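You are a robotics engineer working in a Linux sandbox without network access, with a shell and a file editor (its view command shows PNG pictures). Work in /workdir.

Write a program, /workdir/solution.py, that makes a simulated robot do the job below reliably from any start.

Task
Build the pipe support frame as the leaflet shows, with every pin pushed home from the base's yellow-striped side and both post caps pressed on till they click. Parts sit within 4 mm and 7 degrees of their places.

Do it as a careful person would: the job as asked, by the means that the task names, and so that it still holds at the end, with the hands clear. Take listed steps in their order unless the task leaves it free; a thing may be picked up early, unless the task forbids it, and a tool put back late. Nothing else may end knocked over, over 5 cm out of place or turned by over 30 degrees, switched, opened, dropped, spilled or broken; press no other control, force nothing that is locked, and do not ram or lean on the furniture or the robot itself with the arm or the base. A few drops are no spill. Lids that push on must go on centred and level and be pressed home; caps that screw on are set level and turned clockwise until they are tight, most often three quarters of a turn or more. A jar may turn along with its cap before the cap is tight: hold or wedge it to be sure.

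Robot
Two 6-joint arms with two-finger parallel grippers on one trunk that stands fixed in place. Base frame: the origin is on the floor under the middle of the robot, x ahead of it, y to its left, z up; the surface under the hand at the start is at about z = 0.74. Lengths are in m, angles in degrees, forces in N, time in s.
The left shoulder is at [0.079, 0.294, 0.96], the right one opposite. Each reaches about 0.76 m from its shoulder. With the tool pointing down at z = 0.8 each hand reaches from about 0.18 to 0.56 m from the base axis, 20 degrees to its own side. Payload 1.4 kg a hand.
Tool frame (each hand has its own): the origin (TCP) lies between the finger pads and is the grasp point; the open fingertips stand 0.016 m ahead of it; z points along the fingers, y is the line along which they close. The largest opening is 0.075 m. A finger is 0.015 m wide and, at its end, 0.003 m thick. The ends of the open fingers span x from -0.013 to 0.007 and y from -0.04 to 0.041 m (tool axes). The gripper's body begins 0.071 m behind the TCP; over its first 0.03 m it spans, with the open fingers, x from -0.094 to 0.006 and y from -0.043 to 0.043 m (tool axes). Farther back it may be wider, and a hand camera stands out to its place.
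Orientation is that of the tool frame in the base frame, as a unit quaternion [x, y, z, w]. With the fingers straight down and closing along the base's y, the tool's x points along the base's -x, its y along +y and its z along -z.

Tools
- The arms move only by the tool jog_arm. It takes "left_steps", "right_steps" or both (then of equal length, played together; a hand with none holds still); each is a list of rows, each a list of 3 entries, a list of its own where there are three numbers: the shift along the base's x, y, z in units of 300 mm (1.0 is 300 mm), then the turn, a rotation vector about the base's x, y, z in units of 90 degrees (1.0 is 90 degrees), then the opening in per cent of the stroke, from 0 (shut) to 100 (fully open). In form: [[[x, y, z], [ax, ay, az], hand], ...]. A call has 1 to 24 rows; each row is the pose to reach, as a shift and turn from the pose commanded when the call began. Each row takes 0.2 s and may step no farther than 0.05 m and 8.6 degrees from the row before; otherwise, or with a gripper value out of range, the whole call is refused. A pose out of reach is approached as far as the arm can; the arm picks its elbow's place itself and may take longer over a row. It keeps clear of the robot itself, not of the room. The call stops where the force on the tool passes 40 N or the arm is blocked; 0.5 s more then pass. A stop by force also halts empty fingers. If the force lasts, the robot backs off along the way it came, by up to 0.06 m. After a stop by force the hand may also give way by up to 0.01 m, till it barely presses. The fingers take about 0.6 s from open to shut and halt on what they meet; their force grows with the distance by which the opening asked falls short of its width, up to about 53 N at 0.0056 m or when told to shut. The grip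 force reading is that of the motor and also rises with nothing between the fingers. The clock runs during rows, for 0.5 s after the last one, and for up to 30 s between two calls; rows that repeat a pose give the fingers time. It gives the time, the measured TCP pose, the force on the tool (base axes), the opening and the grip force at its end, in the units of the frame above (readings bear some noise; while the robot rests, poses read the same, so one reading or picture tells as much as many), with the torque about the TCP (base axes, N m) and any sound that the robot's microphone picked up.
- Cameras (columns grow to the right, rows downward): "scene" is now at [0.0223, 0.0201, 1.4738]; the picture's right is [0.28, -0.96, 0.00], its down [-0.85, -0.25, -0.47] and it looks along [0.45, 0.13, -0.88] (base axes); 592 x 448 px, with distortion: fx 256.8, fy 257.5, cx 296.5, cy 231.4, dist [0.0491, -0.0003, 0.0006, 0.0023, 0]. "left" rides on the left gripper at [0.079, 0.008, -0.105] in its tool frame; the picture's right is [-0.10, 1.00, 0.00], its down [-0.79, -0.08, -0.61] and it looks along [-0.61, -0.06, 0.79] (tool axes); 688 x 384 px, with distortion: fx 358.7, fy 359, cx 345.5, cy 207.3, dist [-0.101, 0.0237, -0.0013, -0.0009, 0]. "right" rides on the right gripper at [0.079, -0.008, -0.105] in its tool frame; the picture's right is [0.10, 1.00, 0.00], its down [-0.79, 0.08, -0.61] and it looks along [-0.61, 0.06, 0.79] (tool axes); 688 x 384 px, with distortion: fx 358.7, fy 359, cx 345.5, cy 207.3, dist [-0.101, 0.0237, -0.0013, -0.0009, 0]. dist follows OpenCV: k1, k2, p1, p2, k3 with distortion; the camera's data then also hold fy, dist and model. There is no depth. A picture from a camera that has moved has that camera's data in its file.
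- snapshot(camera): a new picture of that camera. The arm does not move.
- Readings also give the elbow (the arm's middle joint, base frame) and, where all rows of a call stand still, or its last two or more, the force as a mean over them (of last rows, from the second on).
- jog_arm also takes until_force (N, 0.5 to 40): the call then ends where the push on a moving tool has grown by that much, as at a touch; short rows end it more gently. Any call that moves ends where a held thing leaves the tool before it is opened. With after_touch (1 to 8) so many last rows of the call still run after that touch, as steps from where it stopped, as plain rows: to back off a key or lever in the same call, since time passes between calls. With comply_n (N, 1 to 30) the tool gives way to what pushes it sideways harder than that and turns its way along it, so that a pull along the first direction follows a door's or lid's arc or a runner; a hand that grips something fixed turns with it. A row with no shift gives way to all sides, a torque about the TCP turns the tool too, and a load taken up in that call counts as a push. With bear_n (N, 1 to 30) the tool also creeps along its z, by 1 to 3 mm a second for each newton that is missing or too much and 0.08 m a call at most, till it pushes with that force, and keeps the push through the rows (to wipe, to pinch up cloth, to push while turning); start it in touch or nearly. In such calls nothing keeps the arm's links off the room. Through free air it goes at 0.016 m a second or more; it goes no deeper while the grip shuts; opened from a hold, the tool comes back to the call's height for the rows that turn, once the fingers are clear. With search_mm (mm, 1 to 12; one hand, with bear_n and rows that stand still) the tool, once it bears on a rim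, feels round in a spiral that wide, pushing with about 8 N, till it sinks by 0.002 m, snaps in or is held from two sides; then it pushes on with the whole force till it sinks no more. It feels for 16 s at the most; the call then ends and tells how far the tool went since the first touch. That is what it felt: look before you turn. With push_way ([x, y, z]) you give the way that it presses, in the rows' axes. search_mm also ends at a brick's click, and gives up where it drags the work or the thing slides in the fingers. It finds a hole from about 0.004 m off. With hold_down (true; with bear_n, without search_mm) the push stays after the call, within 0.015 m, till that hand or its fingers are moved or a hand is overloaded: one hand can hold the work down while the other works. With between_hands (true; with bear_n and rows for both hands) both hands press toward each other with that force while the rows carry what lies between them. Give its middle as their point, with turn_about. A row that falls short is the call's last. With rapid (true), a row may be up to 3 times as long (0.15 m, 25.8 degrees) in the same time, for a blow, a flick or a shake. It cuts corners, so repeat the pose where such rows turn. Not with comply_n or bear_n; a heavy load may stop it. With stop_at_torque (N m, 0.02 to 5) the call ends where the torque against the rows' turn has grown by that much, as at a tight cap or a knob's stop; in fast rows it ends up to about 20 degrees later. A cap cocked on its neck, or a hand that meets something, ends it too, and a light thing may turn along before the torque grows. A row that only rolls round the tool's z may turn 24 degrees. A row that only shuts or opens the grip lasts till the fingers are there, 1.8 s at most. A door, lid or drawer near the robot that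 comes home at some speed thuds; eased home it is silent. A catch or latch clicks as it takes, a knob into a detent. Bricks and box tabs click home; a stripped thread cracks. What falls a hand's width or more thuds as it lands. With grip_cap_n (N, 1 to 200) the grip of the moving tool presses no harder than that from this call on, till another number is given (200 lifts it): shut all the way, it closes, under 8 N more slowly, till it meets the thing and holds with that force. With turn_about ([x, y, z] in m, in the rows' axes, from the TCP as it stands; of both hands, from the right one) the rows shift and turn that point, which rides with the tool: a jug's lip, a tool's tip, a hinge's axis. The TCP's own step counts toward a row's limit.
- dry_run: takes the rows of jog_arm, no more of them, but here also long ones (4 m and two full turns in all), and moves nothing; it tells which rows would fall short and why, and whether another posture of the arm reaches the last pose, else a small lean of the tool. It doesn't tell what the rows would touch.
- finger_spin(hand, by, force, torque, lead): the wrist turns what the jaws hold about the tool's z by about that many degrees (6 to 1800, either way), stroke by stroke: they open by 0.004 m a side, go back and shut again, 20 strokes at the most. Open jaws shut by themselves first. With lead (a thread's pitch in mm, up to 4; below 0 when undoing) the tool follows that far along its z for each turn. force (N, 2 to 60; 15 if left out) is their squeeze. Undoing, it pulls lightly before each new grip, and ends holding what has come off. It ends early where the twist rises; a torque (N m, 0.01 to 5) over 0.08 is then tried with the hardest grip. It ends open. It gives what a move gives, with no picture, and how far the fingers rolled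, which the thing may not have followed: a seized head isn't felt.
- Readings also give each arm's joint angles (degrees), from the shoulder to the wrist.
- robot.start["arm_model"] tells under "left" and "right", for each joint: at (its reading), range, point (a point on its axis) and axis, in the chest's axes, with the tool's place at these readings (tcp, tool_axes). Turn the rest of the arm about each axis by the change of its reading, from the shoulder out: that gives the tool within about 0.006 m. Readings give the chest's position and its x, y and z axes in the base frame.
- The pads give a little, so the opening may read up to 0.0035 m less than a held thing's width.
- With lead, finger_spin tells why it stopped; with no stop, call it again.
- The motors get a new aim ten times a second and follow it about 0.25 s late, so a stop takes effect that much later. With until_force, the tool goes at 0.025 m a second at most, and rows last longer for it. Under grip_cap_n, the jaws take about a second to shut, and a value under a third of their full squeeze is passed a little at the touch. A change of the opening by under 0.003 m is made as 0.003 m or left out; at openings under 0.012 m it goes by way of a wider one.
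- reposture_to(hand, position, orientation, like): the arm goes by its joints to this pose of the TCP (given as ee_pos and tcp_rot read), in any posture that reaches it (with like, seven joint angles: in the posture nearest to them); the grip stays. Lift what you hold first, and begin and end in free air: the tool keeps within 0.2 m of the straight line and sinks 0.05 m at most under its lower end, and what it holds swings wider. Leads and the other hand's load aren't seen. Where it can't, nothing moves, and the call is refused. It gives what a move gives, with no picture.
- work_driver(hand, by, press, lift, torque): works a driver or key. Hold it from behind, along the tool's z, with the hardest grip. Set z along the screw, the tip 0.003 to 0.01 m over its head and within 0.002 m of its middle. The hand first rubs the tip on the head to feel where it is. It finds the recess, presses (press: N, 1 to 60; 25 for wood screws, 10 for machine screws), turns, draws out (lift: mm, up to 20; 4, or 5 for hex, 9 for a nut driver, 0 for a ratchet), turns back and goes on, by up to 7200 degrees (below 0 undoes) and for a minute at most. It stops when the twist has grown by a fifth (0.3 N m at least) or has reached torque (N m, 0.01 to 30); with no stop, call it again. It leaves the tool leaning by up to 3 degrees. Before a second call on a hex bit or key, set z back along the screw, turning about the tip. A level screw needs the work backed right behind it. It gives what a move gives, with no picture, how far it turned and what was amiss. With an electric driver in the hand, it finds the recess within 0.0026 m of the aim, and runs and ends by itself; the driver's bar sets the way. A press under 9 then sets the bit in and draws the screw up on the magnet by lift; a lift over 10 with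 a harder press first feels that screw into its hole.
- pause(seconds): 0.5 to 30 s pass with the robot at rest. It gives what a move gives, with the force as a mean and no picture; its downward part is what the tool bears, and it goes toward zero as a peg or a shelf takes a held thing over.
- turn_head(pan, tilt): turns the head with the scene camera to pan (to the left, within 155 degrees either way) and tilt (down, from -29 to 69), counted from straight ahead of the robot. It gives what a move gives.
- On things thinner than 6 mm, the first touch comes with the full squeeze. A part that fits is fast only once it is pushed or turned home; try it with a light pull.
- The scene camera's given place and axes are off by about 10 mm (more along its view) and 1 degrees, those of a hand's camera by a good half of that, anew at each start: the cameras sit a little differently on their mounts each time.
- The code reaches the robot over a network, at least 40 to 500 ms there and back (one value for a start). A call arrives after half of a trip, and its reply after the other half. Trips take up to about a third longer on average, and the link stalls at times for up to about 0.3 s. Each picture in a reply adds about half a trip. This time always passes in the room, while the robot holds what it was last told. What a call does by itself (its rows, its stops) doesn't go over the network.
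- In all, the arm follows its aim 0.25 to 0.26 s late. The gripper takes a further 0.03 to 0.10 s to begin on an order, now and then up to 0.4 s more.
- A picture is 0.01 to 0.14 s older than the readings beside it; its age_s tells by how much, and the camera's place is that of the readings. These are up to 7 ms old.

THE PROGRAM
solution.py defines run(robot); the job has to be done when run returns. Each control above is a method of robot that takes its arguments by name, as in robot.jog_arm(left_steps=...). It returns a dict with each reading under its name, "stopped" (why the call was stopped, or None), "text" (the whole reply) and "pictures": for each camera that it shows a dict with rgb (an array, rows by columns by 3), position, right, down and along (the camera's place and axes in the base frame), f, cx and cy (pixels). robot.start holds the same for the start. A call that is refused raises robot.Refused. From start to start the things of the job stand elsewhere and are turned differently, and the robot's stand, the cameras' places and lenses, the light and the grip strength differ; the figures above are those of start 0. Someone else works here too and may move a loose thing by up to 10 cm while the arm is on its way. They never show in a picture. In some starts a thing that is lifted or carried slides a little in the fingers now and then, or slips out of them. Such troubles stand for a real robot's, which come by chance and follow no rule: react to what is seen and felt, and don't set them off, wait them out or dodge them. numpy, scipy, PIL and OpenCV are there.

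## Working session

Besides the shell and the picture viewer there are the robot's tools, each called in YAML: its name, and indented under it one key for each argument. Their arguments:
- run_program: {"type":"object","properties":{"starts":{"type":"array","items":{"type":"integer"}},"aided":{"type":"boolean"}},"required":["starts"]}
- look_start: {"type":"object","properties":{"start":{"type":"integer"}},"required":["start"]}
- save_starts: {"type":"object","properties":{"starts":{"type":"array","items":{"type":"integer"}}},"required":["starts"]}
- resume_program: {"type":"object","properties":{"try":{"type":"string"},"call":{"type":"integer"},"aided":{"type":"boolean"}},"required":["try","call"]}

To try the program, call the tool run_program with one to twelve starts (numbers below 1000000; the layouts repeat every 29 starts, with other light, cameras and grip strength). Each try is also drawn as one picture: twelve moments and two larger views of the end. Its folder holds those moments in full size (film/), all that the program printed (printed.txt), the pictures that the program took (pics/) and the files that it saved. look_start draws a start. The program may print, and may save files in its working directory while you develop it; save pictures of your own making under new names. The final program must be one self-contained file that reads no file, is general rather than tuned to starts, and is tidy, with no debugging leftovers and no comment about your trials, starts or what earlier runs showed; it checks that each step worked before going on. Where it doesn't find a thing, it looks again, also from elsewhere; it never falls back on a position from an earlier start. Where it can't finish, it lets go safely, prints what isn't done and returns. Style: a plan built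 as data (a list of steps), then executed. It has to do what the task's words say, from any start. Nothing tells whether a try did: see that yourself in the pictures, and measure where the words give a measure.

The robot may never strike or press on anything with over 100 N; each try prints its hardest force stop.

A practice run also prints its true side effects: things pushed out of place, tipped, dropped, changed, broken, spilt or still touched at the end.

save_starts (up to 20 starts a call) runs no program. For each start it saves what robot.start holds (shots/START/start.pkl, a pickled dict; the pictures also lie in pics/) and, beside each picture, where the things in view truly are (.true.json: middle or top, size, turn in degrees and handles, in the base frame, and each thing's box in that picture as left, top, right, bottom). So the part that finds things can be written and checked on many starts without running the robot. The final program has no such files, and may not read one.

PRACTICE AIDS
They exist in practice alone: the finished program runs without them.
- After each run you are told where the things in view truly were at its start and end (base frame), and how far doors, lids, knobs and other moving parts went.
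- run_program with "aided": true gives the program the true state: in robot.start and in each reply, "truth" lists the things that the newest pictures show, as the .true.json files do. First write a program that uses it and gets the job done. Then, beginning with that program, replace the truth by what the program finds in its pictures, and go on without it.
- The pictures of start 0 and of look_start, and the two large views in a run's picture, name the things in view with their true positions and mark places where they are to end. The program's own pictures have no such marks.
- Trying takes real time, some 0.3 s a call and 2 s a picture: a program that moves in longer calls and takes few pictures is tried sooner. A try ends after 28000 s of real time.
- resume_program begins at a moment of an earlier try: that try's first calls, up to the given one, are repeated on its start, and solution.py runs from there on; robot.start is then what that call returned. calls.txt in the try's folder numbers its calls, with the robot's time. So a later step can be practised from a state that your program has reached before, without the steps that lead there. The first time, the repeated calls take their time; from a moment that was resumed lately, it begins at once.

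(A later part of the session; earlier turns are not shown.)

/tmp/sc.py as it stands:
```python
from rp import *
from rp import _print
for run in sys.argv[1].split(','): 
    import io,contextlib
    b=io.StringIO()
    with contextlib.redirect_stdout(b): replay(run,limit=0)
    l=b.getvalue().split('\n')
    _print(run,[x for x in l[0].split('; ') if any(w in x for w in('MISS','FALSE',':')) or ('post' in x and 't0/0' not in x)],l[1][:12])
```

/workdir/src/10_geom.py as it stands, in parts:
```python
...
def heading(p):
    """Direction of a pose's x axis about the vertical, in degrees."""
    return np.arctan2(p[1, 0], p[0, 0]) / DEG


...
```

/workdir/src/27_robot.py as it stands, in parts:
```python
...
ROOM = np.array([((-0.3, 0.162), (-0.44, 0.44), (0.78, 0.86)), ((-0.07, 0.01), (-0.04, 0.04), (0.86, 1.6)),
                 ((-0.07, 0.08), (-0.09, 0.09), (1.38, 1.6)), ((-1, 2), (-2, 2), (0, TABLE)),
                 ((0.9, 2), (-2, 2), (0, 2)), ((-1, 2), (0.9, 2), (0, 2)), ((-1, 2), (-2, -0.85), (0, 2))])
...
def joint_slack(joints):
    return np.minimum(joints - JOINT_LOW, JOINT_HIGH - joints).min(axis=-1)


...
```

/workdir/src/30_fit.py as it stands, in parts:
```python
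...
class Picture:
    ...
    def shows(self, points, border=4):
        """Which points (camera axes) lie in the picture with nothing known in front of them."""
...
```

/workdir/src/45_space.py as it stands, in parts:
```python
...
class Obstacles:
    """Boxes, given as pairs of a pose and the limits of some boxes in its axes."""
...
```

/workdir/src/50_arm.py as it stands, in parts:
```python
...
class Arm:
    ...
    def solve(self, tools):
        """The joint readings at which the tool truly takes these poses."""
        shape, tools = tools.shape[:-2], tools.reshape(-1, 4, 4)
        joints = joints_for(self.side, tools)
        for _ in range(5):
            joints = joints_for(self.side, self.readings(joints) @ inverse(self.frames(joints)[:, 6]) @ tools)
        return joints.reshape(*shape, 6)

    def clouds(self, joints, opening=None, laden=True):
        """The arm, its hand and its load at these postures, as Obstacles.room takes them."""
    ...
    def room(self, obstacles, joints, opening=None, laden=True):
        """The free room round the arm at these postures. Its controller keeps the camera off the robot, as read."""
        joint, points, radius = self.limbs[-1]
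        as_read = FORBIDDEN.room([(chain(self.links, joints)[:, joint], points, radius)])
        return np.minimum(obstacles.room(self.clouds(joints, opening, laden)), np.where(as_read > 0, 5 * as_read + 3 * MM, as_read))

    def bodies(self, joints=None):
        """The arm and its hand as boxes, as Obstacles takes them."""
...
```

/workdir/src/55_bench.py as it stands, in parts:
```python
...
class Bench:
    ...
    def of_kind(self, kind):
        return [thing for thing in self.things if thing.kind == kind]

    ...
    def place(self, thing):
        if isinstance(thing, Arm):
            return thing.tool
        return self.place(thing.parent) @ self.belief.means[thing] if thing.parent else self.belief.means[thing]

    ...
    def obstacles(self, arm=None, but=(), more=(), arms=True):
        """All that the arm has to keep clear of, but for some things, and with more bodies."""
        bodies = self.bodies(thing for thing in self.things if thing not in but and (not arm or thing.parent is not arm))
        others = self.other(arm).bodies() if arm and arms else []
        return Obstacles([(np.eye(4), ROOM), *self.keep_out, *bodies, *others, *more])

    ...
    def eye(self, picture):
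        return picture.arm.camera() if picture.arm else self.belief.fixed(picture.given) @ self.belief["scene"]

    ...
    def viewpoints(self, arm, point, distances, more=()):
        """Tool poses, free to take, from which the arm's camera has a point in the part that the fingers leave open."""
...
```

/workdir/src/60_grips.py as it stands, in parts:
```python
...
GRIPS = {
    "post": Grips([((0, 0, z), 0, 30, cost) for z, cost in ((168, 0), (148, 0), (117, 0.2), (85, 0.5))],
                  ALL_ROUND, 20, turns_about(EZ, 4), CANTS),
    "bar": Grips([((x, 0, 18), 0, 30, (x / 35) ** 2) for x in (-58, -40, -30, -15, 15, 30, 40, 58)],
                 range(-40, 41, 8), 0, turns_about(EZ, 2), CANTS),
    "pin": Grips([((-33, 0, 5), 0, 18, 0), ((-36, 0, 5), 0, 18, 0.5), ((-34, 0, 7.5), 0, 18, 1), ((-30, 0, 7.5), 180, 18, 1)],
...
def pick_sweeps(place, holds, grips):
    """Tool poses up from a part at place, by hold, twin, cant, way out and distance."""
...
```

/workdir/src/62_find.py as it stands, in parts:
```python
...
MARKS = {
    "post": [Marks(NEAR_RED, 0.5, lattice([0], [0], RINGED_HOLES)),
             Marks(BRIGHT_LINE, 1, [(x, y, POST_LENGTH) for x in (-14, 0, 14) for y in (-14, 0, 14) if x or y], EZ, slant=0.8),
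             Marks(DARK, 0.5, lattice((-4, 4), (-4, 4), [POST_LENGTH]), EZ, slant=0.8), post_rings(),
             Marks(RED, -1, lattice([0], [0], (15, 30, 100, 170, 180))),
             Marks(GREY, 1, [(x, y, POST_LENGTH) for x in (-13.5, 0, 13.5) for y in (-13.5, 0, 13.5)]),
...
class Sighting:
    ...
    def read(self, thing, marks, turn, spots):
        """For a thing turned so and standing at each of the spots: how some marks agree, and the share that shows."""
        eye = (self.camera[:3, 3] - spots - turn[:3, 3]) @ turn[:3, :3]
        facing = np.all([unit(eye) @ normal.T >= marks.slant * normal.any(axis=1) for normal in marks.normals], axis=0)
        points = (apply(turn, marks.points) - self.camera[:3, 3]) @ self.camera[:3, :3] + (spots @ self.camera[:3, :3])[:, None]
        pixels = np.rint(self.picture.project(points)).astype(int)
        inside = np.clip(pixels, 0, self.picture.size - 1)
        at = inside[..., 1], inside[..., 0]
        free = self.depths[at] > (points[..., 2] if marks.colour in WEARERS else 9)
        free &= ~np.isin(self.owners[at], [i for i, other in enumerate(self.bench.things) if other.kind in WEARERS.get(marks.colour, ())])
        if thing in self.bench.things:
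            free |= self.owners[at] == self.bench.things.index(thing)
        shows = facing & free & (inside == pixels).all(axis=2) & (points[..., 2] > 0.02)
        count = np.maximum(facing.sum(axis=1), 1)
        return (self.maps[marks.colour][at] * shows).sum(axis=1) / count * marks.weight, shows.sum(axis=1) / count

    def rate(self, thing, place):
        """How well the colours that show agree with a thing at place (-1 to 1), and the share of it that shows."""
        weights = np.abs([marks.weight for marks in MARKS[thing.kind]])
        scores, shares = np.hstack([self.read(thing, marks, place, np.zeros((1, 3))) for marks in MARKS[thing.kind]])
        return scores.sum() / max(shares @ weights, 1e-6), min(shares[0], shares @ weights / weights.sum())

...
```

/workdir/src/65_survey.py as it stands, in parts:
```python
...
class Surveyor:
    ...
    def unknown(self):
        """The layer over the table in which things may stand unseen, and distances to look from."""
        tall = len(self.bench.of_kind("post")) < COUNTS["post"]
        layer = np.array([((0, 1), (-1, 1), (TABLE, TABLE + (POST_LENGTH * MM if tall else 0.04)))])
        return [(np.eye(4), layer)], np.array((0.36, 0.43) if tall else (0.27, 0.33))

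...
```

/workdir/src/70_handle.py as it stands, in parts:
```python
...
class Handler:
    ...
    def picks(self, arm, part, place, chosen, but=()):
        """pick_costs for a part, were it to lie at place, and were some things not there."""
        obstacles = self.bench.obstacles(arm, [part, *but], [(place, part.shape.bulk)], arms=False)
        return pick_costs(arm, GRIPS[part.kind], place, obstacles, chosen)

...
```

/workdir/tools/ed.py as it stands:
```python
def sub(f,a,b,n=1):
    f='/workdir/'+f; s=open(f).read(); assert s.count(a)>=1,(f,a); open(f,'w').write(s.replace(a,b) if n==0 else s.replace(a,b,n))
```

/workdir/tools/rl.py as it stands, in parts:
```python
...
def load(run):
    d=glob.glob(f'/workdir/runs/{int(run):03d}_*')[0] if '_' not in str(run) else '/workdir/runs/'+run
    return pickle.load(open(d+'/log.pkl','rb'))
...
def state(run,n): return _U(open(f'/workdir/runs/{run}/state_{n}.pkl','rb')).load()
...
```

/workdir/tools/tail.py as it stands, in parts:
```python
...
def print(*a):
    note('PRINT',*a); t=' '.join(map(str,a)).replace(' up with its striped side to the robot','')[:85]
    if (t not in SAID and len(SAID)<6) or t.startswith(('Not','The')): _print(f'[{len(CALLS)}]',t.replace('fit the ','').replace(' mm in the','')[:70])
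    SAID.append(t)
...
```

```bash
cd /workdir; cat src/60_grips.py | sed -n 1,47p;  sed -n 59,170p src/60_grips.py; ls runs/018_start131
```

```text
# ---------------------------------------------------------------- ways to hold the parts, and their places

PAD = np.array([-1, 0, 6]) * MM
FINGERTIP = np.array([1, 0, 16]) * MM


class Grips:
    """The ways to hold or push a kind of part: the tool's poses in its axes, its widths there (mm) and their costs.

    Each way comes from a spot (point in mm, turn of the jaws, width, cost) and a lean about the line
    along which the jaws close. The twins are the turns that leave the part looking the same.
    """

    def __init__(self, spots, leans, best_lean, twins, cants=(0,), contact=PAD):
        ways = [(pose(np.array(point) * MM) @ tool_turn(turn, lean) @ pose(-contact), width,
                 cost + min(((abs(lean) - best_lean) / 50) ** 2, 2)) for point, turn, width, cost in spots for lean in leans]
        self.holds, self.widths, self.costs = map(np.array, zip(*ways))
        self.twins, self.cants = np.array(twins), np.array(cants)
        self.every = np.ones(len(ways), bool)


def turns_about(axis, count):
    return [spin(axis, 360 * i / count) for i in range(count)]


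CANTS = 0, -9, 9, -18, 18
ALL_ROUND = *range(-165, -60, 15), *range(-60, 61, 10), *range(75, 181, 15)
GRIPS = {
    "post": Grips([((0, 0, z), 0, 30, cost) for z, cost in ((168, 0), (148, 0), (117, 0.2), (85, 0.5))],
                  ALL_ROUND, 20, turns_about(EZ, 4), CANTS),
    "bar": Grips([((x, 0, 18), 0, 30, (x / 35) ** 2) for x in (-58, -40, -30, -15, 15, 30, 40, 58)],
                 range(-40, 41, 8), 0, turns_about(EZ, 2), CANTS),
    "pin": Grips([((-33, 0, 5), 0, 18, 0), ((-36, 0, 5), 0, 18, 0.5), ((-34, 0, 7.5), 0, 18, 1), ((-30, 0, 7.5), 180, 18, 1)],
                 (0, 10, *range(20, 51, 5)), 35, turns_about(EX, 36)),
    "cradle": Grips([((0, 0, 20), 0, 39, 0), ((0, 0, 27), 90, 44, 0.3)], ALL_ROUND, 10, turns_about(EZ, 2), CANTS),
    "cap": Grips([((0, 0, 18), 0, 36, 0)], ALL_ROUND, 10, turns_about(EZ, 4), CANTS),
}
PUSHES = {
    "post": Grips([((0, 0, POST_LENGTH), 0, 24, 0)], range(-20, 21, 10), 0, turns_about(EZ, 4), contact=FINGERTIP),
    "bar": Grips([((x, 0, BAR_HEIGHT), 0, 12, abs(x) / 10) for x in (-30, -15, 15, 30)], range(-30, 31, 10), 0,
                 turns_about(EZ, 2), contact=FINGERTIP),
    "pin": Grips([((-PIN_TIP - 2, 0, 0), 0, 0, 0)], range(30, 76, 5), 55, turns_about(EX, 36), contact=FINGERTIP),
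    "cradle": Grips([((0, 0, 22), 0, 0, 0)], range(-30, 31, 10), 0, turns_about(EZ, 4), contact=FINGERTIP),
    "cap": Grips([((0, 0, CAP_HEIGHT), 0, 0, 0)], range(-20, 21, 5), 0, turns_about(EZ, 24), contact=FINGERTIP),
}
@dataclass(eq=False)
class Slot:
    """A part's place in the base's axes. It slides in by `travel` (m) along `way`, led by the parts in `led_by`."""
    name: str
    kind: str
    place: np.ndarray
    way: np.ndarray
    travel: float
    led_by: tuple = ()
    part: Thing = None


def post_slot(side):
    return Slot(f"{SIDES[side]} post", "post", shift(side * POST_X * MM, 0, PLATE * MM), -EZ, (SOCKET_TOP - PLATE) * MM)


def pin_slot(post, hole):
    in_socket = PLATE + hole < SOCKET_TOP
    face = SOCKET_HALF if in_socket else POST_HALF
    place = post.place @ shift(0, (-face - PIN_SHOULDER) * MM, hole * MM) @ spin(EZ, 90)
    return Slot(f"pin at {hole} mm in the {post.name}", "pin", place, EY, (PIN_TIP - PIN_SHOULDER) * MM,
                () if in_socket else (post,))


def bar_slot(name, posts, hole):
    return Slot(f"{name} crossbar", "bar", shift(z=(PLATE + hole + HOLE) * MM), -EZ, (POST_LENGTH - hole - HOLE) * MM, posts)


def cradle_slot(bar):
    place = bar.place @ shift(z=(BAR_HEIGHT - CRADLE_LEGS) * MM)
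    return Slot(f"cradle on the {bar.name}", "cradle", place, -EZ, CRADLE_LEGS * MM, (bar,))


def cap_slot(post):
    place = post.place @ shift(z=(POST_LENGTH - CAP_PLUG) * MM)
    return Slot(f"cap on the {post.name}", "cap", place, -EZ, CAP_PLUG * MM, (post,))


SIDES = {-1: "left", 1: "right"}


def leaflet_slots():
    """The places in the order in which the leaflet fills them."""
    posts = tuple(post_slot(side) for side in SIDES)
    lower, upper = (bar_slot(name, posts, hole) for name, hole in zip(("lower", "upper"), RINGED_HOLES))
    return [*posts,
            *(pin_slot(post, POST_HOLES[0]) for post in posts),
            *(pin_slot(post, RINGED_HOLES[0]) for post in posts),
            lower,
            cradle_slot(lower),
            *(pin_slot(post, RINGED_HOLES[1]) for post in posts),
            upper,
            cradle_slot(upper),
            *(cap_slot(post) for post in posts)]


HOVER = 0.012
PLAY = 14


def by_width(grips, chosen, rate):
    """Costs for the chosen ways to hold, rated in groups of one width; inf for the others."""
    costs = None
    for width in np.unique(grips.widths[chosen]):
        group = np.flatnonzero(chosen & (grips.widths == width))
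        found = rate(grips.holds[group], width)
        costs = np.full((len(chosen), *found.shape[1:]), np.inf) if costs is None else costs
        costs[group] = found
    return costs


def pick_sweeps(place, holds, grips):
    """Tool poses up from a part at place, by hold, twin, cant, way out and distance."""
    tools = place @ grips.twins @ holds[:, None]
    axes = unit(np.cross(tools[..., :3, 1], EZ))
    turns = Rotation.from_rotvec((axes[:, :, None] * grips.cants[:, None] * DEG).reshape(-1, 3)).as_matrix()
    canted = np.repeat(tools[:, :, None], len(grips.cants), axis=2).reshape(-1, 4, 4) @ pose(PAD)
    canted[:, :3, :3] = turns @ canted[:, :3, :3]
    return ways_out(canted @ pose(-PAD), 0.05).reshape(*tools.shape[:2], len(grips.cants), 3, 4, 4, 4)


def pick_costs(arm, grips, place, obstacles, chosen):
    """What it costs to take a part from place, by hold, twin, cant and way in."""
    def rate(holds, width):
        sweeps = pick_sweeps(place, holds, grips)
        cost = np.full(sweeps.shape[:4], np.inf)
        jaws = sweeps[:, :, 0, 0, 0, 2, :3]
        live = (np.abs(jaws[..., 1]) < (0.3 if len(grips.twins) > 4 else 0.72)) & (jaws[..., 2] < 0.1)
        if live.any():
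            cost[live] = arm.rate(sweeps[live].reshape(-1, 4, 4, 4), obstacles, width + PLAY).reshape(-1, *cost.shape[2:])
        return cost + (8 * jaws[..., 1, None, None]) ** 2 + (grips.cants[:, None] / 9.0) ** 2

    return by_width(grips, chosen, rate)


def put_sweeps(goals, way, travel, holds):
    """Tool poses from a part's goals back out of its place, by hold, goal and distance."""
    backs = shifts(-way * np.r_[np.linspace(0, travel, 2 + int(travel / 0.03)), travel + HOVER][:, None])
    return backs @ (goals @ holds[:, None])[:, :, None]


def put_costs(arm, grips, goals, way, travel, obstacles, chosen):
    """What it costs to bring a part to each of some goals, by hold and goal."""
    def rate(holds, width):
        sweeps = put_sweeps(goals, way, travel, holds)
        return arm.rate(sweeps.reshape(-1, *sweeps.shape[2:]), obstacles, width + 8).reshape(sweeps.shape[:2])

    return by_width(grips, chosen, rate)
calls.txt
film
film.png
log.pkl
notes.txt
pics
printed.txt
solution.py
state_644.pkl
state_649.pkl
state_651.pkl
state_653.pkl
state_655.pkl
```

```bash
cd /workdir; cat > /tmp/v.py <<'EOF'
from rl import *
np.set_printoptions(precision=2)
b,loc=state('018_start131',644); bench=b.bench
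pin=[p for p in bench.of_kind('pin') if p.loose][0]; P=bench.place(pin); print(P[:3,3]*1000,P[:3,0],pin.credit)
print([(t.kind,(bench.place(t)[:3,3]*1000).round(0).tolist(),round(heading(bench.place(t)))) for t in bench.things if t is not pin and np.linalg.norm(bench.place(t)[:3,3]-P[:3,3])<.2])
g=GRIPS['pin']; arm=bench.arms[0]
for name,but in (('all',[]),('noloose',[t for t in bench.things if t.loose and t is not pin]),('norack',bench.of_kind('rack'))):
    c=b.picks(arm,pin,P,g.every,but).min(axis=(1,2,3)); print(name,c.reshape(4,-1))
sw=pick_sweeps(P,g.holds,g); tw=np.abs(sw[0,:,0,0,0,2,1])+9*(sw[0,:,0,0,0,2,2]>0)
ob=bench.obstacles(arm,[pin],[(P,pin.shape.bulk)],arms=False)
for h in (0,2,4,18,20,27,29,31):
    tw=(np.abs(sw[h,:,0,0,0,2,1])+9*(sw[h,:,0,0,0,2,2]>0)).argmin(); T=sw[h,tw,0,0,0]; J=arm.solve(T)[None]
    print(h,'slack',joint_slack(J),'hand room',{k:round(float(Obstacles(o).room(arm.clouds(J,32))[0]*1000),1) for k,o in (('room',[(np.eye(4),ROOM)]),('pin',[(P,pin.shape.bulk)]),*((t.kind,bench.bodies([t])) for t in bench.things if t is not pin and np.linalg.norm(bench.place(t)[:3,3]-P[:3,3])<.15))},round(float(arm.room(ob,J,32)[0]*1000),1))
L=load('018_start131'); 
for n,k,r in L['calls'][:80]:
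    if n=='snapshot' and k['camera']=='left':
        last=r; t=[t for t in r['truth'] if 'pin' in t['name'] and t['tilt']<80]
        if t: best=r,t[0]
r,t=best; print(t); im=r['pictures']['left']['rgb']; cv2.imwrite('view/a.png',im[...,::-1])
EOF
tools/py /tmp/v.py
```

```text
[307.54 279.33 754.11] [1.   0.01 0.1 ] 1
[('rack', [341.0, 228.0, 740.0], 0), ('bar', [214.0, 246.0, 740.0], 101)]
all [[inf inf inf inf inf inf inf inf inf]
 [inf inf inf inf inf inf inf inf inf]
 [inf inf inf inf inf inf inf inf inf]
 [inf inf inf inf inf inf inf inf inf]]
noloose [[inf inf inf inf inf inf inf inf inf]
 [inf inf inf inf inf inf inf inf inf]
 [inf inf inf inf inf inf inf inf inf]
 [inf inf inf inf inf inf inf inf inf]]
norack [[inf inf inf inf inf inf inf inf inf]
 [inf inf inf inf inf inf inf inf inf]
 [inf inf inf inf inf inf inf inf inf]
 [inf inf inf inf inf inf inf inf inf]]
0 slack [29.07] hand room {'room': 4.4, 'pin': 8.0, 'rack': 12.5, 'bar': 36.5} -17.7
2 slack [9.11] hand room {'room': -24.1, 'pin': 8.0, 'rack': 13.4, 'bar': 26.3} -46.4
4 slack [-0.68] hand room {'room': -33.7, 'pin': 8.0, 'rack': 12.3, 'bar': 19.7} -55.9
18 slack [28.92] hand room {'room': 4.4, 'pin': 8.0, 'rack': 14.8, 'bar': 35.7} -18.9
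20 slack [9.02] hand room {'room': -25.4, 'pin': 8.0, 'rack': 15.1, 'bar': 26.4} -47.6
27 slack [-49.53] hand room {'room': 7.8, 'pin': 8.0, 'rack': 8.4, 'bar': 9.9} 7.8
29 slack [-52.07] hand room {'room': 6.3, 'pin': 8.0, 'rack': 11.4, 'bar': 25.1} 6.3
31 slack [-53.11] hand room {'room': 5.6, 'pin': 8.0, 'rack': 12.6, 'bar': 31.1} 5.6
{'name': 'frame pin', 'centre': [0.306, 0.282, 0.758], 'size': [0.018, 0.018, 0.084], 'yaw': -93.0, 'tilt': 75, 'foot_top_z': [0.737, 0.78]}
```

View /workdir/view/a.png

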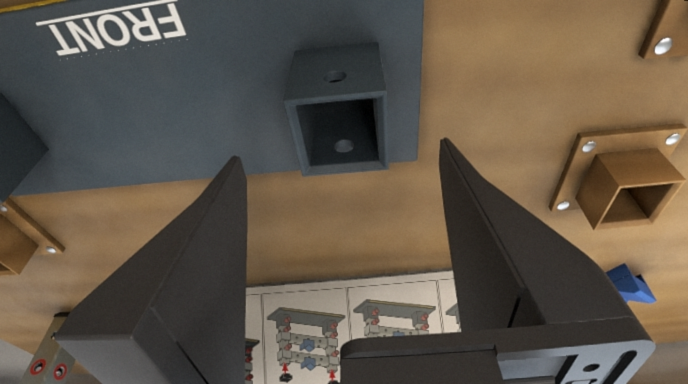

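```bash
cd /workdir; cat > /tmp/e.py <<'EOF'
from ed import sub
F='src/62_find.py'; S='src/65_survey.py'
sub('src/60_grips.py','(0, 10, *range(20, 51, 5)), 35','(-30, -20, -10, 0, 10, *range(20, 51, 5)), 35')
sub(S,'layer = np.array([((0, 1), (-1, 1)','layer = np.array([((0.17, 1), (-1, 1)')
sub(F,'''For a thing turned so and standing at each of the spots: how some marks agree, and the share that shows."""''','''For a thing turned so, at each of the spots: how some marks agree, the share that shows, and whether any could."""''')
sub(F,'''shows.sum(axis=1) / count

''','''shows.sum(axis=1) / count, facing.any(axis=1)

''')
sub(F,'''        weights = np.abs([marks.weight for marks in MARKS[thing.kind]])
        scores, shares = np.hstack([self.read(thing, marks, place, np.zeros((1, 3))) for marks in MARKS[thing.kind]])
''','''        scores, shares, live = np.hstack([self.read(thing, marks, place, np.zeros((1, 3))) for marks in MARKS[thing.kind]])
        weights = live * np.abs([marks.weight for marks in MARKS[thing.kind]])
''')
EOF
tools/py /tmp/e.py; cat > /tmp/v.py <<'EOF'
from rl import *
np.set_printoptions(precision=2)
b,loc=state('018_start131',644); bench=b.bench
pin=[p for p in bench.of_kind('pin') if p.loose][0]; P=bench.place(pin)
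g=GRIPS['pin']; arm=bench.arms[0]
print(b.picks(arm,pin,P,g.every).min(axis=(1,2,3)).reshape(4,-1))
for t in bench.of_kind('post'): t.kind='x'
sv=Surveyor(bench); layer,d=sv.unknown()
for a in bench.arms: print([len(bench.viewpoints(a,np.array(p),dd,layer)) for p in((.39,.11,.74),(.34,.3*a.side,.74),(.57,0,.74),(.62,.3*a.side,.74),(.25,0,.74)) for dd in(d,d+.04)])
EOF
tools/py /tmp/v.py; tools/py /tmp/sc.py 018_start116,016_start63,018_start131
```

```text
[[ inf 1.41 1.37  inf  inf  inf  inf  inf  inf  inf  inf  inf]
 [ inf 1.57  inf  inf  inf  inf  inf  inf  inf  inf  inf  inf]
 [ inf 0.44  inf  inf  inf  inf  inf  inf  inf  inf  inf  inf]
 [ inf  inf  inf  inf  inf  inf  inf  inf  inf  inf  inf  inf]]
[10, 13, 17, 11, 1, 2, 4, 3, 14, 13]
[4, 3, 17, 11, 2, 2, 3, 3, 8, 13]
018_start116 []    end 26s s
016_start63 []    end 15s s
018_start131 ['post d15 y-11 t87/90']    end 25s s
```

```bash
cd /workdir; tools/dv; rm -rf runs/014_* runs/011_* runs/012_* runs/017_start9[46]/pics
```

```text
(no output)
```

run_program:
  starts: [145,160,117,118,119,120]
  aided: true

```text
start 145: the program ran to its end; ended at 745 s after 469 calls; force stops 0; side effects: none; picture: runs/019_start145/film.png
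truly, at the start (base frame, m): frame base middle [0.395, 0.111, 0.768], turned -85.0 degrees; frame post middle [0.61, 0.325, 0.835], turned -10.0 degrees; frame pin middle [0.338, 0.432, 0.763], turned -90.0 degrees; frame pin middle [0.338, 0.38, 0.763], turned -90.0 degrees; frame pin middle [0.338, 0.328, 0.763], turned -90.0 degrees; frame crossbar middle [0.22, 0.391, 0.755], turned -92.0 degrees; pipe cradle middle [0.5, 0.008, 0.755], turned -98.0 degrees; frame post middle [0.277, 0.049, 0.835], turned -22.0 degrees; frame pin middle [0.338, -0.168, 0.763], turned -90.0 degrees; frame pin middle [0.338, -0.22, 0.763], turned -90.0 degrees; frame pin middle [0.338, -0.272, 0.763], turned -90.0 degrees; frame crossbar middle [0.192, -0.169, 0.755], turned -87.0 degrees; pipe cradle middle [0.494, -0.285, 0.755], turned 135.0 degrees; post cap middle [0.512, 0.415, 0.751], turned 144.0 degrees; post cap middle [0.291, -0.072, 0.751], turned 92.0 degrees; lock bolt middle [0.262, 0.644, 0.772], turned -90.0 degrees
truly, at the end (base frame, m): frame base middle [0.395, 0.111, 0.768], turned -85.0 degrees; frame post middle [0.403, 0.011, 0.847], turned -85.0 degrees; frame pin middle [0.338, 0.432, 0.763], turned -90.0 degrees; frame pin middle [0.338, 0.38, 0.763], turned -90.0 degrees; frame pin middle [0.395, 0.011, 0.817], turned -84.0 degrees; frame crossbar middle [0.22, 0.391, 0.755], turned -92.0 degrees; pipe cradle middle [0.5, 0.008, 0.755], turned -98.0 degrees; frame post middle [0.387, 0.211, 0.847], turned 5.0 degrees; frame pin middle [0.374, 0.21, 0.782], turned -77.0 degrees; frame pin middle [0.391, 0.011, 0.782], turned -84.0 degrees; frame pin middle [0.38, 0.21, 0.817], turned -82.0 degrees; frame crossbar middle [0.192, -0.169, 0.755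], turned -87.0 degrees; pipe cradle middle [0.494, -0.285, 0.755], turned 135.0 degrees; post cap middle [0.512, 0.415, 0.751], turned 144.0 degrees; post cap middle [0.291, -0.072, 0.751], turned 92.0 degrees; lock bolt middle [0.262, 0.644, 0.772], turned -90.0 degrees
survey [-2. -2. -0.] 22 pics 
[449] lower crossbar: the left hand has no room
[469] Not done: lower crossbar; cradle on the lower crossbar; pin a
cpu 86 calls 469

start 160: the program ran to its end; ended at 982 s after 675 calls; force stops 0; side effects: gp pin2 is still touched; picture: runs/019_start160/film.png
truly, at the start (base frame, m): frame base middle [0.379, -0.108, 0.768], turned -92.0 degrees; frame post middle [0.379, 0.313, 0.761], turned 61.0 degrees; frame pin middle [0.306, 0.282, 0.758], turned -93.0 degrees; frame pin middle [0.338, 0.23, 0.763], turned -90.0 degrees; frame pin middle [0.338, 0.178, 0.763], turned -90.0 degrees; frame crossbar middle [0.213, 0.248, 0.755], turned -79.0 degrees; pipe cradle middle [0.627, 0.232, 0.755], turned 138.0 degrees; frame post middle [0.631, -0.363, 0.835], turned 179.0 degrees; frame pin middle [0.338, -0.318, 0.763], turned -90.0 degrees; frame pin middle [0.338, -0.37, 0.763], turned -90.0 degrees; frame pin middle [0.338, -0.422, 0.763], turned -90.0 degrees; frame crossbar middle [0.229, -0.254, 0.755], turned -88.0 degrees; pipe cradle middle [0.234, -0.494, 0.755], turned -105.0 degrees; post cap middle [0.587, 0.358, 0.751], turned -99.0 degrees; post cap middle [0.481, -0.48, 0.751], turned 150.0 degrees; leaflet middle [0.672, -0.07, 0.873], turned -89.0 degrees
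truly, at the end (base frame, m): frame base middle [0.445, -0.102, 0.768], turned -82.0 degrees; frame post middle [0.459, -0.201, 0.847], turned -172.0 degrees; frame pin middle [0.306, 0.282, 0.758], turned -93.0 degrees; frame pin middle [0.386, -0.206, 0.774], turned -82.0 degrees; frame pin middle [0.42, -0.004, 0.782], turned -90.0 degrees; frame crossbar middle [0.213, 0.248, 0.755], turned -79.0 degrees; pipe cradle middle [0.627, 0.232, 0.755], turned 138.0 degrees; frame post middle [0.431, -0.003, 0.847], turned -82.0 degrees; frame pin middle [0.338, -0.318, 0.763], turned -90.0 degrees; frame pin middle [0.338, -0.37, 0.763], turned -90.0 degrees; frame pin middle [0.338, -0.422, 0.763], turned -90.0 degrees; frame crossbar middle [0.229, -0.254, 0.755], turned -88.0 degrees; pipe cradle middle [0.234, -0.494, 0.755], turned -105.0 degrees; post cap middle [0.587, 0.358, 0.751], turned -99.0 degrees; post cap middle [0.481, -0.48, 0.751], turned 150.0 degrees; leaflet middle [0.672, -0.07, 0.873], turned -89.0 degrees
survey [ 4.  4. -1.] 26 pics post d18 y39 t92/90
Traceback (most recent call last):
  File "solution.py", line 2803, in run
    try: _run(Logged(robot))
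         ~~~~^^^^^^^^^^^^^^^
  File "solution.py", line 2707, in run
    if not attempt(step, setbacks):
           ~~~~~~~^^^^^^^^^^^^^^^^
  File "solution.py", line 2696, in attempt
    action()
    ~~~~~~^^
  File "solution.py", line 2770, in new
    r=old(self,*a,**k)
  File "solution.py", line 2577, in mount
    short = self.feed(arm, slot)
  File "solution.py", line 2567, in feed
    aside = next(asides)
StopIteration

cpu 185 calls 675

start 117: the program ran to its end; ended at 1506 s after 901 calls; force stops 0; side effects: none; picture: runs/019_start117/film.png
truly, at the start (base frame, m): frame base middle [0.417, -0.109, 0.768], turned -158.0 degrees; frame post middle [0.427, 0.079, 0.835], turned 35.0 degrees; frame pin middle [0.388, 0.282, 0.763], turned -90.0 degrees; frame pin middle [0.388, 0.23, 0.763], turned -90.0 degrees; frame pin middle [0.388, 0.178, 0.763], turned -90.0 degrees; frame crossbar middle [0.282, 0.24, 0.755], turned -98.0 degrees; pipe cradle middle [0.538, 0.371, 0.755], turned -119.0 degrees; frame post middle [0.614, -0.355, 0.835], turned 147.0 degrees; frame pin middle [0.388, -0.318, 0.763], turned -90.0 degrees; frame pin middle [0.388, -0.37, 0.763], turned -90.0 degrees; frame pin middle [0.388, -0.422, 0.763], turned -90.0 degrees; frame crossbar middle [0.272, -0.376, 0.755], turned -90.0 degrees; pipe cradle middle [0.538, -0.418, 0.755], turned 120.0 degrees; post cap middle [0.332, 0.037, 0.751], turned 132.0 degrees; post cap middle [0.61, -0.42, 0.751], turned 115.0 degrees; leaflet middle [0.715, 0.032, 0.873], turned -83.0 degrees
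truly, at the end (base frame, m): frame base middle [0.444, -0.102, 0.768], turned -84.0 degrees; frame post middle [0.434, -0.003, 0.847], turned 6.0 degrees; frame pin middle [0.421, -0.005, 0.782], turned -84.0 degrees; frame pin middle [0.426, -0.004, 0.886], turned -83.0 degrees; frame pin middle [0.426, -0.004, 0.816], turned -84.0 degrees; frame crossbar middle [0.444, -0.102, 0.906], turned -84.0 degrees; pipe cradle middle [0.445, -0.103, 0.924], turned 96.0 degrees; frame post middle [0.455, -0.201, 0.847], turned -174.0 degrees; frame pin middle [0.447, -0.202, 0.816], turned -84.0 degrees; frame pin middle [0.442, -0.203, 0.781], turned -83.0 degrees; frame pin middle [0.445, -0.202, 0.886], turned -84.0 degrees; frame crossbar middle [0.445, -0.103, 0.836], turned 96.0 degrees; pipe cradle middle [0.445, -0.103, 0.854], turned 96.0 degrees; post cap middle [0.434, -0.003, 0.945], turned -84.0 degrees; post cap middle [0.455, -0.201, 0.945], turned 96.0 degrees; lock bolt middle [0.312, 0.494, 0.772], turned -90.0 degrees
[64] look at each part from close by: row 1 steps farther than a row can; n
survey [ 1.  3. -0.] 24 pics 
[900] The frame is built.
cpu 137 calls 900

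start 118: the program ran to its end; ended at 1387 s after 1039 calls; force stops 0; side effects: none; picture: runs/019_start118/film.png
truly, at the start (base frame, m): frame base middle [0.401, -0.056, 0.768], turned -172.0 degrees; frame post middle [0.261, 0.175, 0.835], turned 101.0 degrees; frame pin middle [0.388, 0.282, 0.763], turned -90.0 degrees; frame pin middle [0.388, 0.23, 0.763], turned -90.0 degrees; frame pin middle [0.388, 0.178, 0.763], turned -90.0 degrees; frame crossbar middle [0.428, 0.083, 0.755], turned -167.0 degrees; pipe cradle middle [0.497, 0.425, 0.755], turned -54.0 degrees; frame post middle [0.485, -0.458, 0.835], turned 26.0 degrees; frame pin middle [0.388, -0.318, 0.763], turned -90.0 degrees; frame pin middle [0.388, -0.37, 0.763], turned -90.0 degrees; frame pin middle [0.388, -0.422, 0.763], turned -90.0 degrees; frame crossbar middle [0.275, -0.385, 0.755], turned -103.0 degrees; pipe cradle middle [0.684, -0.269, 0.755], turned 26.0 degrees; post cap middle [0.58, 0.269, 0.751], turned -116.0 degrees; post cap middle [0.396, -0.206, 0.751], turned 180.0 degrees; leaflet middle [0.687, 0.0, 0.873], turned -84.0 degrees
truly, at the end (base frame, m): frame base middle [0.441, -0.103, 0.768], turned -83.0 degrees; frame post middle [0.429, -0.003, 0.847], turned 7.0 degrees; frame pin middle [0.421, -0.005, 0.886], turned -83.0 degrees; frame pin middle [0.445, -0.203, 0.886], turned -84.0 degrees; frame pin middle [0.417, -0.004, 0.782], turned -81.0 degrees; frame crossbar middle [0.441, -0.102, 0.906], turned 97.0 degrees; pipe cradle middle [0.442, -0.103, 0.854], turned 97.0 degrees; frame post middle [0.453, -0.202, 0.847], turned 7.0 degrees; frame pin middle [0.44, -0.203, 0.781], turned -81.0 degrees; frame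 pin middle [0.445, -0.202, 0.816], turned -83.0 degrees; frame pin middle [0.421, -0.004, 0.816], turned -83.0 degrees; frame crossbar middle [0.441, -0.103, 0.836], turned 97.0 degrees; pipe cradle middle [0.441, -0.102, 0.924], turned 97.0 degrees; post cap middle [0.453, -0.202, 0.945], turned -173.0 degrees; post cap middle [0.429, -0.003, 0.945], turned -173.0 degrees; lock bolt middle [0.312, 0.494, 0.772], turned -90.0 degrees
survey [-5.  5. -0.] 21 pics 
[1039] The frame is built.
cpu 132 calls 1039

start 119: the program ran to its end; ended at 840 s after 494 calls; force stops 0; side effects: none; picture: runs/019_start119/film.png
truly, at the start (base frame, m): frame base middle [0.396, -0.061, 0.768], turned -177.0 degrees; frame post middle [0.406, 0.112, 0.835], turned -54.0 degrees; frame pin middle [0.338, 0.282, 0.763], turned -90.0 degrees; frame pin middle [0.338, 0.23, 0.763], turned -90.0 degrees; frame pin middle [0.338, 0.178, 0.763], turned -90.0 degrees; frame crossbar middle [0.213, 0.237, 0.755], turned -104.0 degrees; pipe cradle middle [0.56, 0.385, 0.755], turned 43.0 degrees; frame post middle [0.497, -0.392, 0.835], turned -138.0 degrees; frame pin middle [0.338, -0.318, 0.763], turned -90.0 degrees; frame pin middle [0.338, -0.37, 0.763], turned -90.0 degrees; frame pin middle [0.338, -0.422, 0.763], turned -90.0 degrees; frame crossbar middle [0.212, -0.317, 0.755], turned -90.0 degrees; post cap middle [0.599, 0.209, 0.751], turned 120.0 degrees; post cap middle [0.514, -0.163, 0.751], turned 118.0 degrees; lock bolt middle [0.262, 0.494, 0.772], turned -90.0 degrees; lock bolt middle [0.328, 0.494, 0.772], turned -90.0 degrees
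truly, at the end (base frame, m): frame base middle [0.447, -0.1, 0.768], turned -84.0 degrees; frame post middle [0.438, -0.001, 0.847], turned 6.0 degrees; frame pin middle [0.431, -0.001, 0.817], turned -95.0 degrees; frame pin middle [0.338, 0.23, 0.763], turned -90.0 degrees; frame pin middle [0.426, -0.001, 0.782], turned -93.0 degrees; frame crossbar middle [0.213, 0.237, 0.755], turned -104.0 degrees; pipe cradle middle [0.56, 0.385, 0.755], turned 43.0 degrees; frame post middle [0.457, -0.2, 0.847], turned -84.0 degrees; frame pin middle [0.449, -0.201, 0.817], turned -74.0 degrees; frame pin middle [0.445, -0.2, 0.782], turned -82.0 degrees; frame pin middle [0.338, -0.422, 0.763], turned -90.0 degrees; frame crossbar middle [0.212, -0.317, 0.755], turned -90.0 degrees; pipe cradle middle [0.632, -0.382, 0.755], turned 155.0 degrees; post cap middle [0.599, 0.209, 0.751], turned 120.0 degrees; post cap middle [0.55, -0.332, 0.751], turned -45.0 degrees; lock bolt middle [0.262, 0.494, 0.772], turned -90.0 degrees
survey [ 5.  4. -1.] 22 pics 
[483] lower crossbar: the right hand has no room
[494] Not done: lower crossbar; cradle on the lower crossbar; pin a
cpu 75 calls 494

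start 120: the program ran to its end; ended at 1426 s after 944 calls; force stops 0; side effects: none; picture: runs/019_start120/film.png
truly, at the start (base frame, m): frame base middle [0.453, 0.024, 0.768], turned -125.0 degrees; frame post middle [0.426, 0.203, 0.835], turned 171.0 degrees; frame pin middle [0.388, 0.382, 0.763], turned -90.0 degrees; frame pin middle [0.388, 0.33, 0.763], turned -90.0 degrees; frame pin middle [0.388, 0.278, 0.763], turned -90.0 degrees; frame crossbar middle [0.257, 0.221, 0.755], turned -85.0 degrees; pipe cradle middle [0.586, 0.355, 0.755], turned -30.0 degrees; frame post middle [0.472, -0.158, 0.835], turned 65.0 degrees; frame pin middle [0.388, -0.218, 0.763], turned -90.0 degrees; frame pin middle [0.388, -0.27, 0.763], turned -90.0 degrees; frame pin middle [0.388, -0.322, 0.763], turned -90.0 degrees; frame crossbar middle [0.251, -0.204, 0.755], turned -97.0 degrees; pipe cradle middle [0.469, -0.4, 0.755], turned -113.0 degrees; post cap middle [0.508, 0.359, 0.751], turned -25.0 degrees; post cap middle [0.308, -0.374, 0.751], turned -152.0 degrees; leaflet middle [0.703, 0.069, 0.873], turned -88.0 degrees
truly, at the end (base frame, m): frame base middle [0.449, 0.061, 0.768], turned -97.0 degrees; frame post middle [0.461, 0.16, 0.847], turned 173.0 degrees; frame pin middle [0.454, 0.161, 0.886], turned -97.0 degrees; frame pin middle [0.454, 0.16, 0.816], turned -97.0 degrees; frame pin middle [0.448, 0.161, 0.781], turned -99.0 degrees; frame crossbar middle [0.449, 0.062, 0.836], turned 83.0 degrees; pipe cradle middle [0.45, 0.061, 0.854], turned -97.0 degrees; frame post middle [0.436, -0.038, 0.847], turned 173.0 degrees; frame pin middle [0.424, -0.036, 0.782], turned -95.0 degrees; frame pin middle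 [0.429, -0.037, 0.816], turned -97.0 degrees; frame pin middle [0.429, -0.037, 0.886], turned -98.0 degrees; frame crossbar middle [0.449, 0.061, 0.906], turned -97.0 degrees; pipe cradle middle [0.45, 0.062, 0.924], turned -97.0 degrees; post cap middle [0.461, 0.16, 0.945], turned -97.0 degrees; post cap middle [0.436, -0.038, 0.945], turned -7.0 degrees; lock bolt middle [0.312, 0.594, 0.772], turned -90.0 degrees
survey [-0.  1. -0.] 20 pics 
[501] lower crossbar: a bar isn't where it was
[944] The frame is built.
cpu 141 calls 944
```

```bash
cd /workdir; tools/n 019_start145 445 458 | grep -v search| head -14; tools/n 019_start119 480 484; tools/n 019_start117 58 66 | grep -v search | cut -c1-260; tools/n 019_start160 330 470 | grep -E 'mount|take|probe|truth|doubts|MOVED' | cut -c1-120 | head -50
```

```text
[445] travel left [0.385, 0.11, 0.963]
[449]   inspect -> pin at 65 mm in the right post [0.4 0.8 2. ]
[449] mount ======== lower crossbar
[449] take left bar cost 5.9 hold 5 [-58.   0.  18.] lean 0 twin 0 cant 0 way 0
[449] travel left [0.215, 0.336, 0.814]
[449] PRINT fit the lower crossbar: the left hand has no room
[452] travel left [0.16, 0.5, 1.0]
[455] mount ======== lower crossbar
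[455] take left bar cost 6.0 hold 5 [-58.   0.  18.] lean 0 twin 0 cant 0 way 0
[455] travel left [0.215, 0.336, 0.814]
[455] PRINT fit the lower crossbar: the left hand has no room
[481] travel right [0.45, -0.297, 0.88]
[483]   inspect -> pin at 65 mm in the right post [0.2 0.3 3.4]
[483] mount ======== lower crossbar
[483] take right bar cost 5.3 hold 14 [-40.   0.  18.] lean 16 twin 1 cant 1 way 0
[483] travel right [0.216, -0.297, 0.812]
[483] PRINT fit the lower crossbar: the right hand has no room
[484] travel right [0.16, -0.5, 1.0]
[58]   review base [0.414, -0.113, 0.74] 0 -> -1 [0.54 0.83]
[58] peer_at pin [0.384, -0.326, 0.763]
[58] travel right [0.344, -0.262, 0.884]
[61] peer_at pin [0.385, -0.378, 0.763]
[61] travel right [0.368, -0.306, 0.885]
[63] peer_at base [0.415, -0.112, 0.74]
[63] travel right [0.446, -0.169, 0.948]
[64] PRINT look at each part from close by: row 1 steps farther than a row can; nothing moved
[65] travel right [0.16, -0.5, 1.0]
[333]   probe -> short 1.2 side [ 0.7 -0.7  0. ]
[337] take left pin cost 1.5 hold 37 [-30.    0.    7.5] lean 20 twin 0 cant 0 way 0
[350]      truth-belief pin [ 8. -0. -1.] tilt 94 95.4 yaw 179.0 -182.2
[355]      truth-belief pin [ 6.  6. -0.] tilt 90 89.9 yaw -84.0 -83.3
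[357]      truth-belief pin [6. 5. 1.] tilt 90 89.9 yaw -83.0 -82.4
[357]   doubts_at_mouth -> [1.05]
[359]      truth-belief pin [6. 5. 0.] tilt 90 89.7 yaw -83.0 -82.3
[360]      truth-belief pin [6. 5. 0.] tilt 90 89.7 yaw -83.0 -82.3
[360]   doubts_at_mouth -> [0.43]
[379]   probe -> short 41.7 side [-0.2  1.5 -0.9]
[381]      truth-belief pin [5. 6. 1.] tilt 88 90.3 yaw -83.0 -81.9
[384]      truth-belief pin [2. 5. 2.] tilt 88 90.1 yaw -83.0 -81.8
[384]   doubts_at_mouth -> [1.14]
[386]      truth-belief pin [2. 5. 2.] tilt 88 90.1 yaw -83.0 -81.8
[387]      truth-belief pin [2. 5. 2.] tilt 88 90.1 yaw -83.0 -81.8
[387]   doubts_at_mouth -> [0.53]
[406]   probe -> short 41.2 side [-0.2  1.7 -0. ]
[408]      truth-belief pin [5. 6. 0.] tilt 89 90.2 yaw -82.0 -82.0
[411]      truth-belief pin [4. 7. 1.] tilt 89 90.1 yaw -83.0 -82.1
[411]   doubts_at_mouth -> [1.15]
[413]      truth-belief pin [4. 7. 2.] tilt 89 90.2 yaw -83.0 -82.2
[414]      truth-belief pin [4. 7. 2.] tilt 89 90.2 yaw -83.0 -82.2
[414]   doubts_at_mouth -> [0.54]
[433]   probe -> short 41.1 side [-0.1  0.9 -2.5]
[435]      truth-belief pin [4. 6. 0.] tilt 90 90.0 yaw -82.0 -81.8
[437]      truth-belief pin [3. 5. 2.] tilt 90 90.3 yaw -82.0 -81.8
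[437]   doubts_at_mouth -> [1.16]
[439]      truth-belief pin [4. 6. 2.] tilt 89 90.4 yaw -82.0 -81.8
[440]      truth-belief pin [4. 6. 2.] tilt 89 90.4 yaw -82.0 -81.8
[440]   doubts_at_mouth -> [0.56]
[451]   probe -> short 42.6 side [-0.3  2.1  0.8]
[453]      truth-belief pin [4. 7. 0.] tilt 88 89.9 yaw -83.0 -81.8
[457]      truth-belief pin [2. 5. 1.] tilt 89 90.3 yaw -82.0 -81.8
[457]   doubts_at_mouth -> [1.16]
[459]      truth-belief pin [2. 5. 1.] tilt 89 90.4 yaw -82.0 -81.6
[460]      truth-belief pin [2. 5. 1.] tilt 89 90.4 yaw -82.0 -81.6
[460]   doubts_at_mouth -> [0.56]
```

```bash
cd /workdir; grep -E 'search.* post |review post|take .* post|set_down post|inspect.*post \[|MOVED post|mount.*= (left|right) post' runs/019_start160/notes.txt | head -14 | cut -c1-230; cat > /tmp/v.py <<'EOF'
from rl import *
L=load('019_start160'); C=L['calls']
print([(t['centre'],t['tilt']) for t in C[458][2]['truth'] if 'frame post' in t['name']])
import re
n=[int(m) for m in re.findall(r'search (\d+) post \w+ FOUND',open('runs/019_start160/notes.txt').read())]
ims=[list(C[i-1][2]['pictures'].values())[0]['rgb'] for i in n if C[i-1][1]['camera']!='scene']; print(n)
cv2.imwrite('view/a.png',np.hstack(ims[-2:])[...,::-1])
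EOF
tools/py /tmp/v.py
```

```text
[7]   search 7 post new FOUND c0 [0.624, -0.368, 0.74] y78 t0 n449 sup 0.71 sur 2 col 0.90 sh 1.00 ok | [0.624, -0.364, 0.74] y0 t0 n449 sup 0.71 sur 4 col 0.90 sh 1.00 ok
[7]   search 7 post new FOUND c0 [0.392, 0.224, 0.755] y-72 t90 n228 sup 0.89 sur 1 col 0.78 sh 1.00 ok | [0.387, 0.22, 0.755] y104 t90 n228 sup 0.88 sur 3 col 0.78 sh 1.00 ok
[42]   search 42 post old FOUND c1 [0.636, -0.368, 0.74] y0 t0 n381 sup 0.73 sur 1 col 0.89 sh 0.73 ok | [0.632, -0.368, 0.74] y78 t0 n381 sup 0.73 sur 3 col 0.89 sh 0.73 ok
[49]   search 49 post old none [0.403, 0.224, 0.755] y104 t90 n345 sup 0.78 sur 1 col 0.71 sh 0.87 ok | [0.394, 0.221, 0.755] y-80 t90 n347 sup 0.77 sur 3 col 0.70 sh 0.87 ok
[49]   review post [0.404, 0.227, 0.745] 0 -> -1 [0.67 0.94]
[49]   search 49 post new none [0.291, -0.125, 0.853] y88 t120 n31 sup 0.98 sur 2 col 0.20 sh 0.63 no | [0.251, -0.149, 0.853] y120 t120 n91 sup 0.86 sur 3 col 0.47 sh 0.32 no
[51]   search 51 post new none [0.201, 0.255, 0.848] y-156 t120 n126 sup 0.22 sur 3 col 0.75 sh 0.19 no | [0.359, 0.325, 0.748] y-156 t60 n174 sup 0.24 sur 4 col 0.58 sh 0.25 no
[53]   search 53 post old none [0.351, 0.406, 0.755] y104 t90 n237 sup 0.82 sur 2 col 0.85 sh 1.00 ok | [0.356, 0.41, 0.755] y-80 t90 n237 sup 0.82 sur 7 col 0.85 sh 1.00 ok
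[53]   review post [0.404, 0.227, 0.745] -1 -> -3 [-0.41  1.  ]
[53]   search 53 post new FOUND c0 [0.351, 0.406, 0.755] y104 t90 n237 sup 0.82 sur 2 col 0.85 sh 1.00 ok | [0.356, 0.41, 0.755] y-80 t90 n237 sup 0.82 sur 7 col 0.85 sh 1.00 ok
[55]   search 55 post old none [0.343, 0.41, 0.755] y104 t90 n237 sup 0.83 sur 1 col 0.93 sh 1.00 no | [0.343, 0.41, 0.752] y-76 t75 n237 sup 0.83 sur 3 col 0.92 sh 1.00 no
[55]   review post [0.347, 0.401, 0.745] 0 -> -1 [0.48 1.  ]
[55]   search 55 post new none [0.308, 0.322, 0.892] y96 t135 n162 sup 0.40 sur 2 col 0.78 sh 0.35 no | [0.358, 0.307, 0.892] y48 t135 n84 sup 0.56 sur 13 col 0.22 sh 0.83 no
[57]   search 57 post old none [0.347, 0.414, 0.755] y104 t90 n228 sup 0.86 sur 2 col 0.86 sh 1.00 no | [0.343, 0.41, 0.752] y-76 t75 n228 sup 0.85 sur 3 col 0.86 sh 1.00 no
[([0.459, -0.201, 0.847], 180), ([0.431, -0.003, 0.847], 0)]
[7, 7, 42, 53, 59, 63]
```

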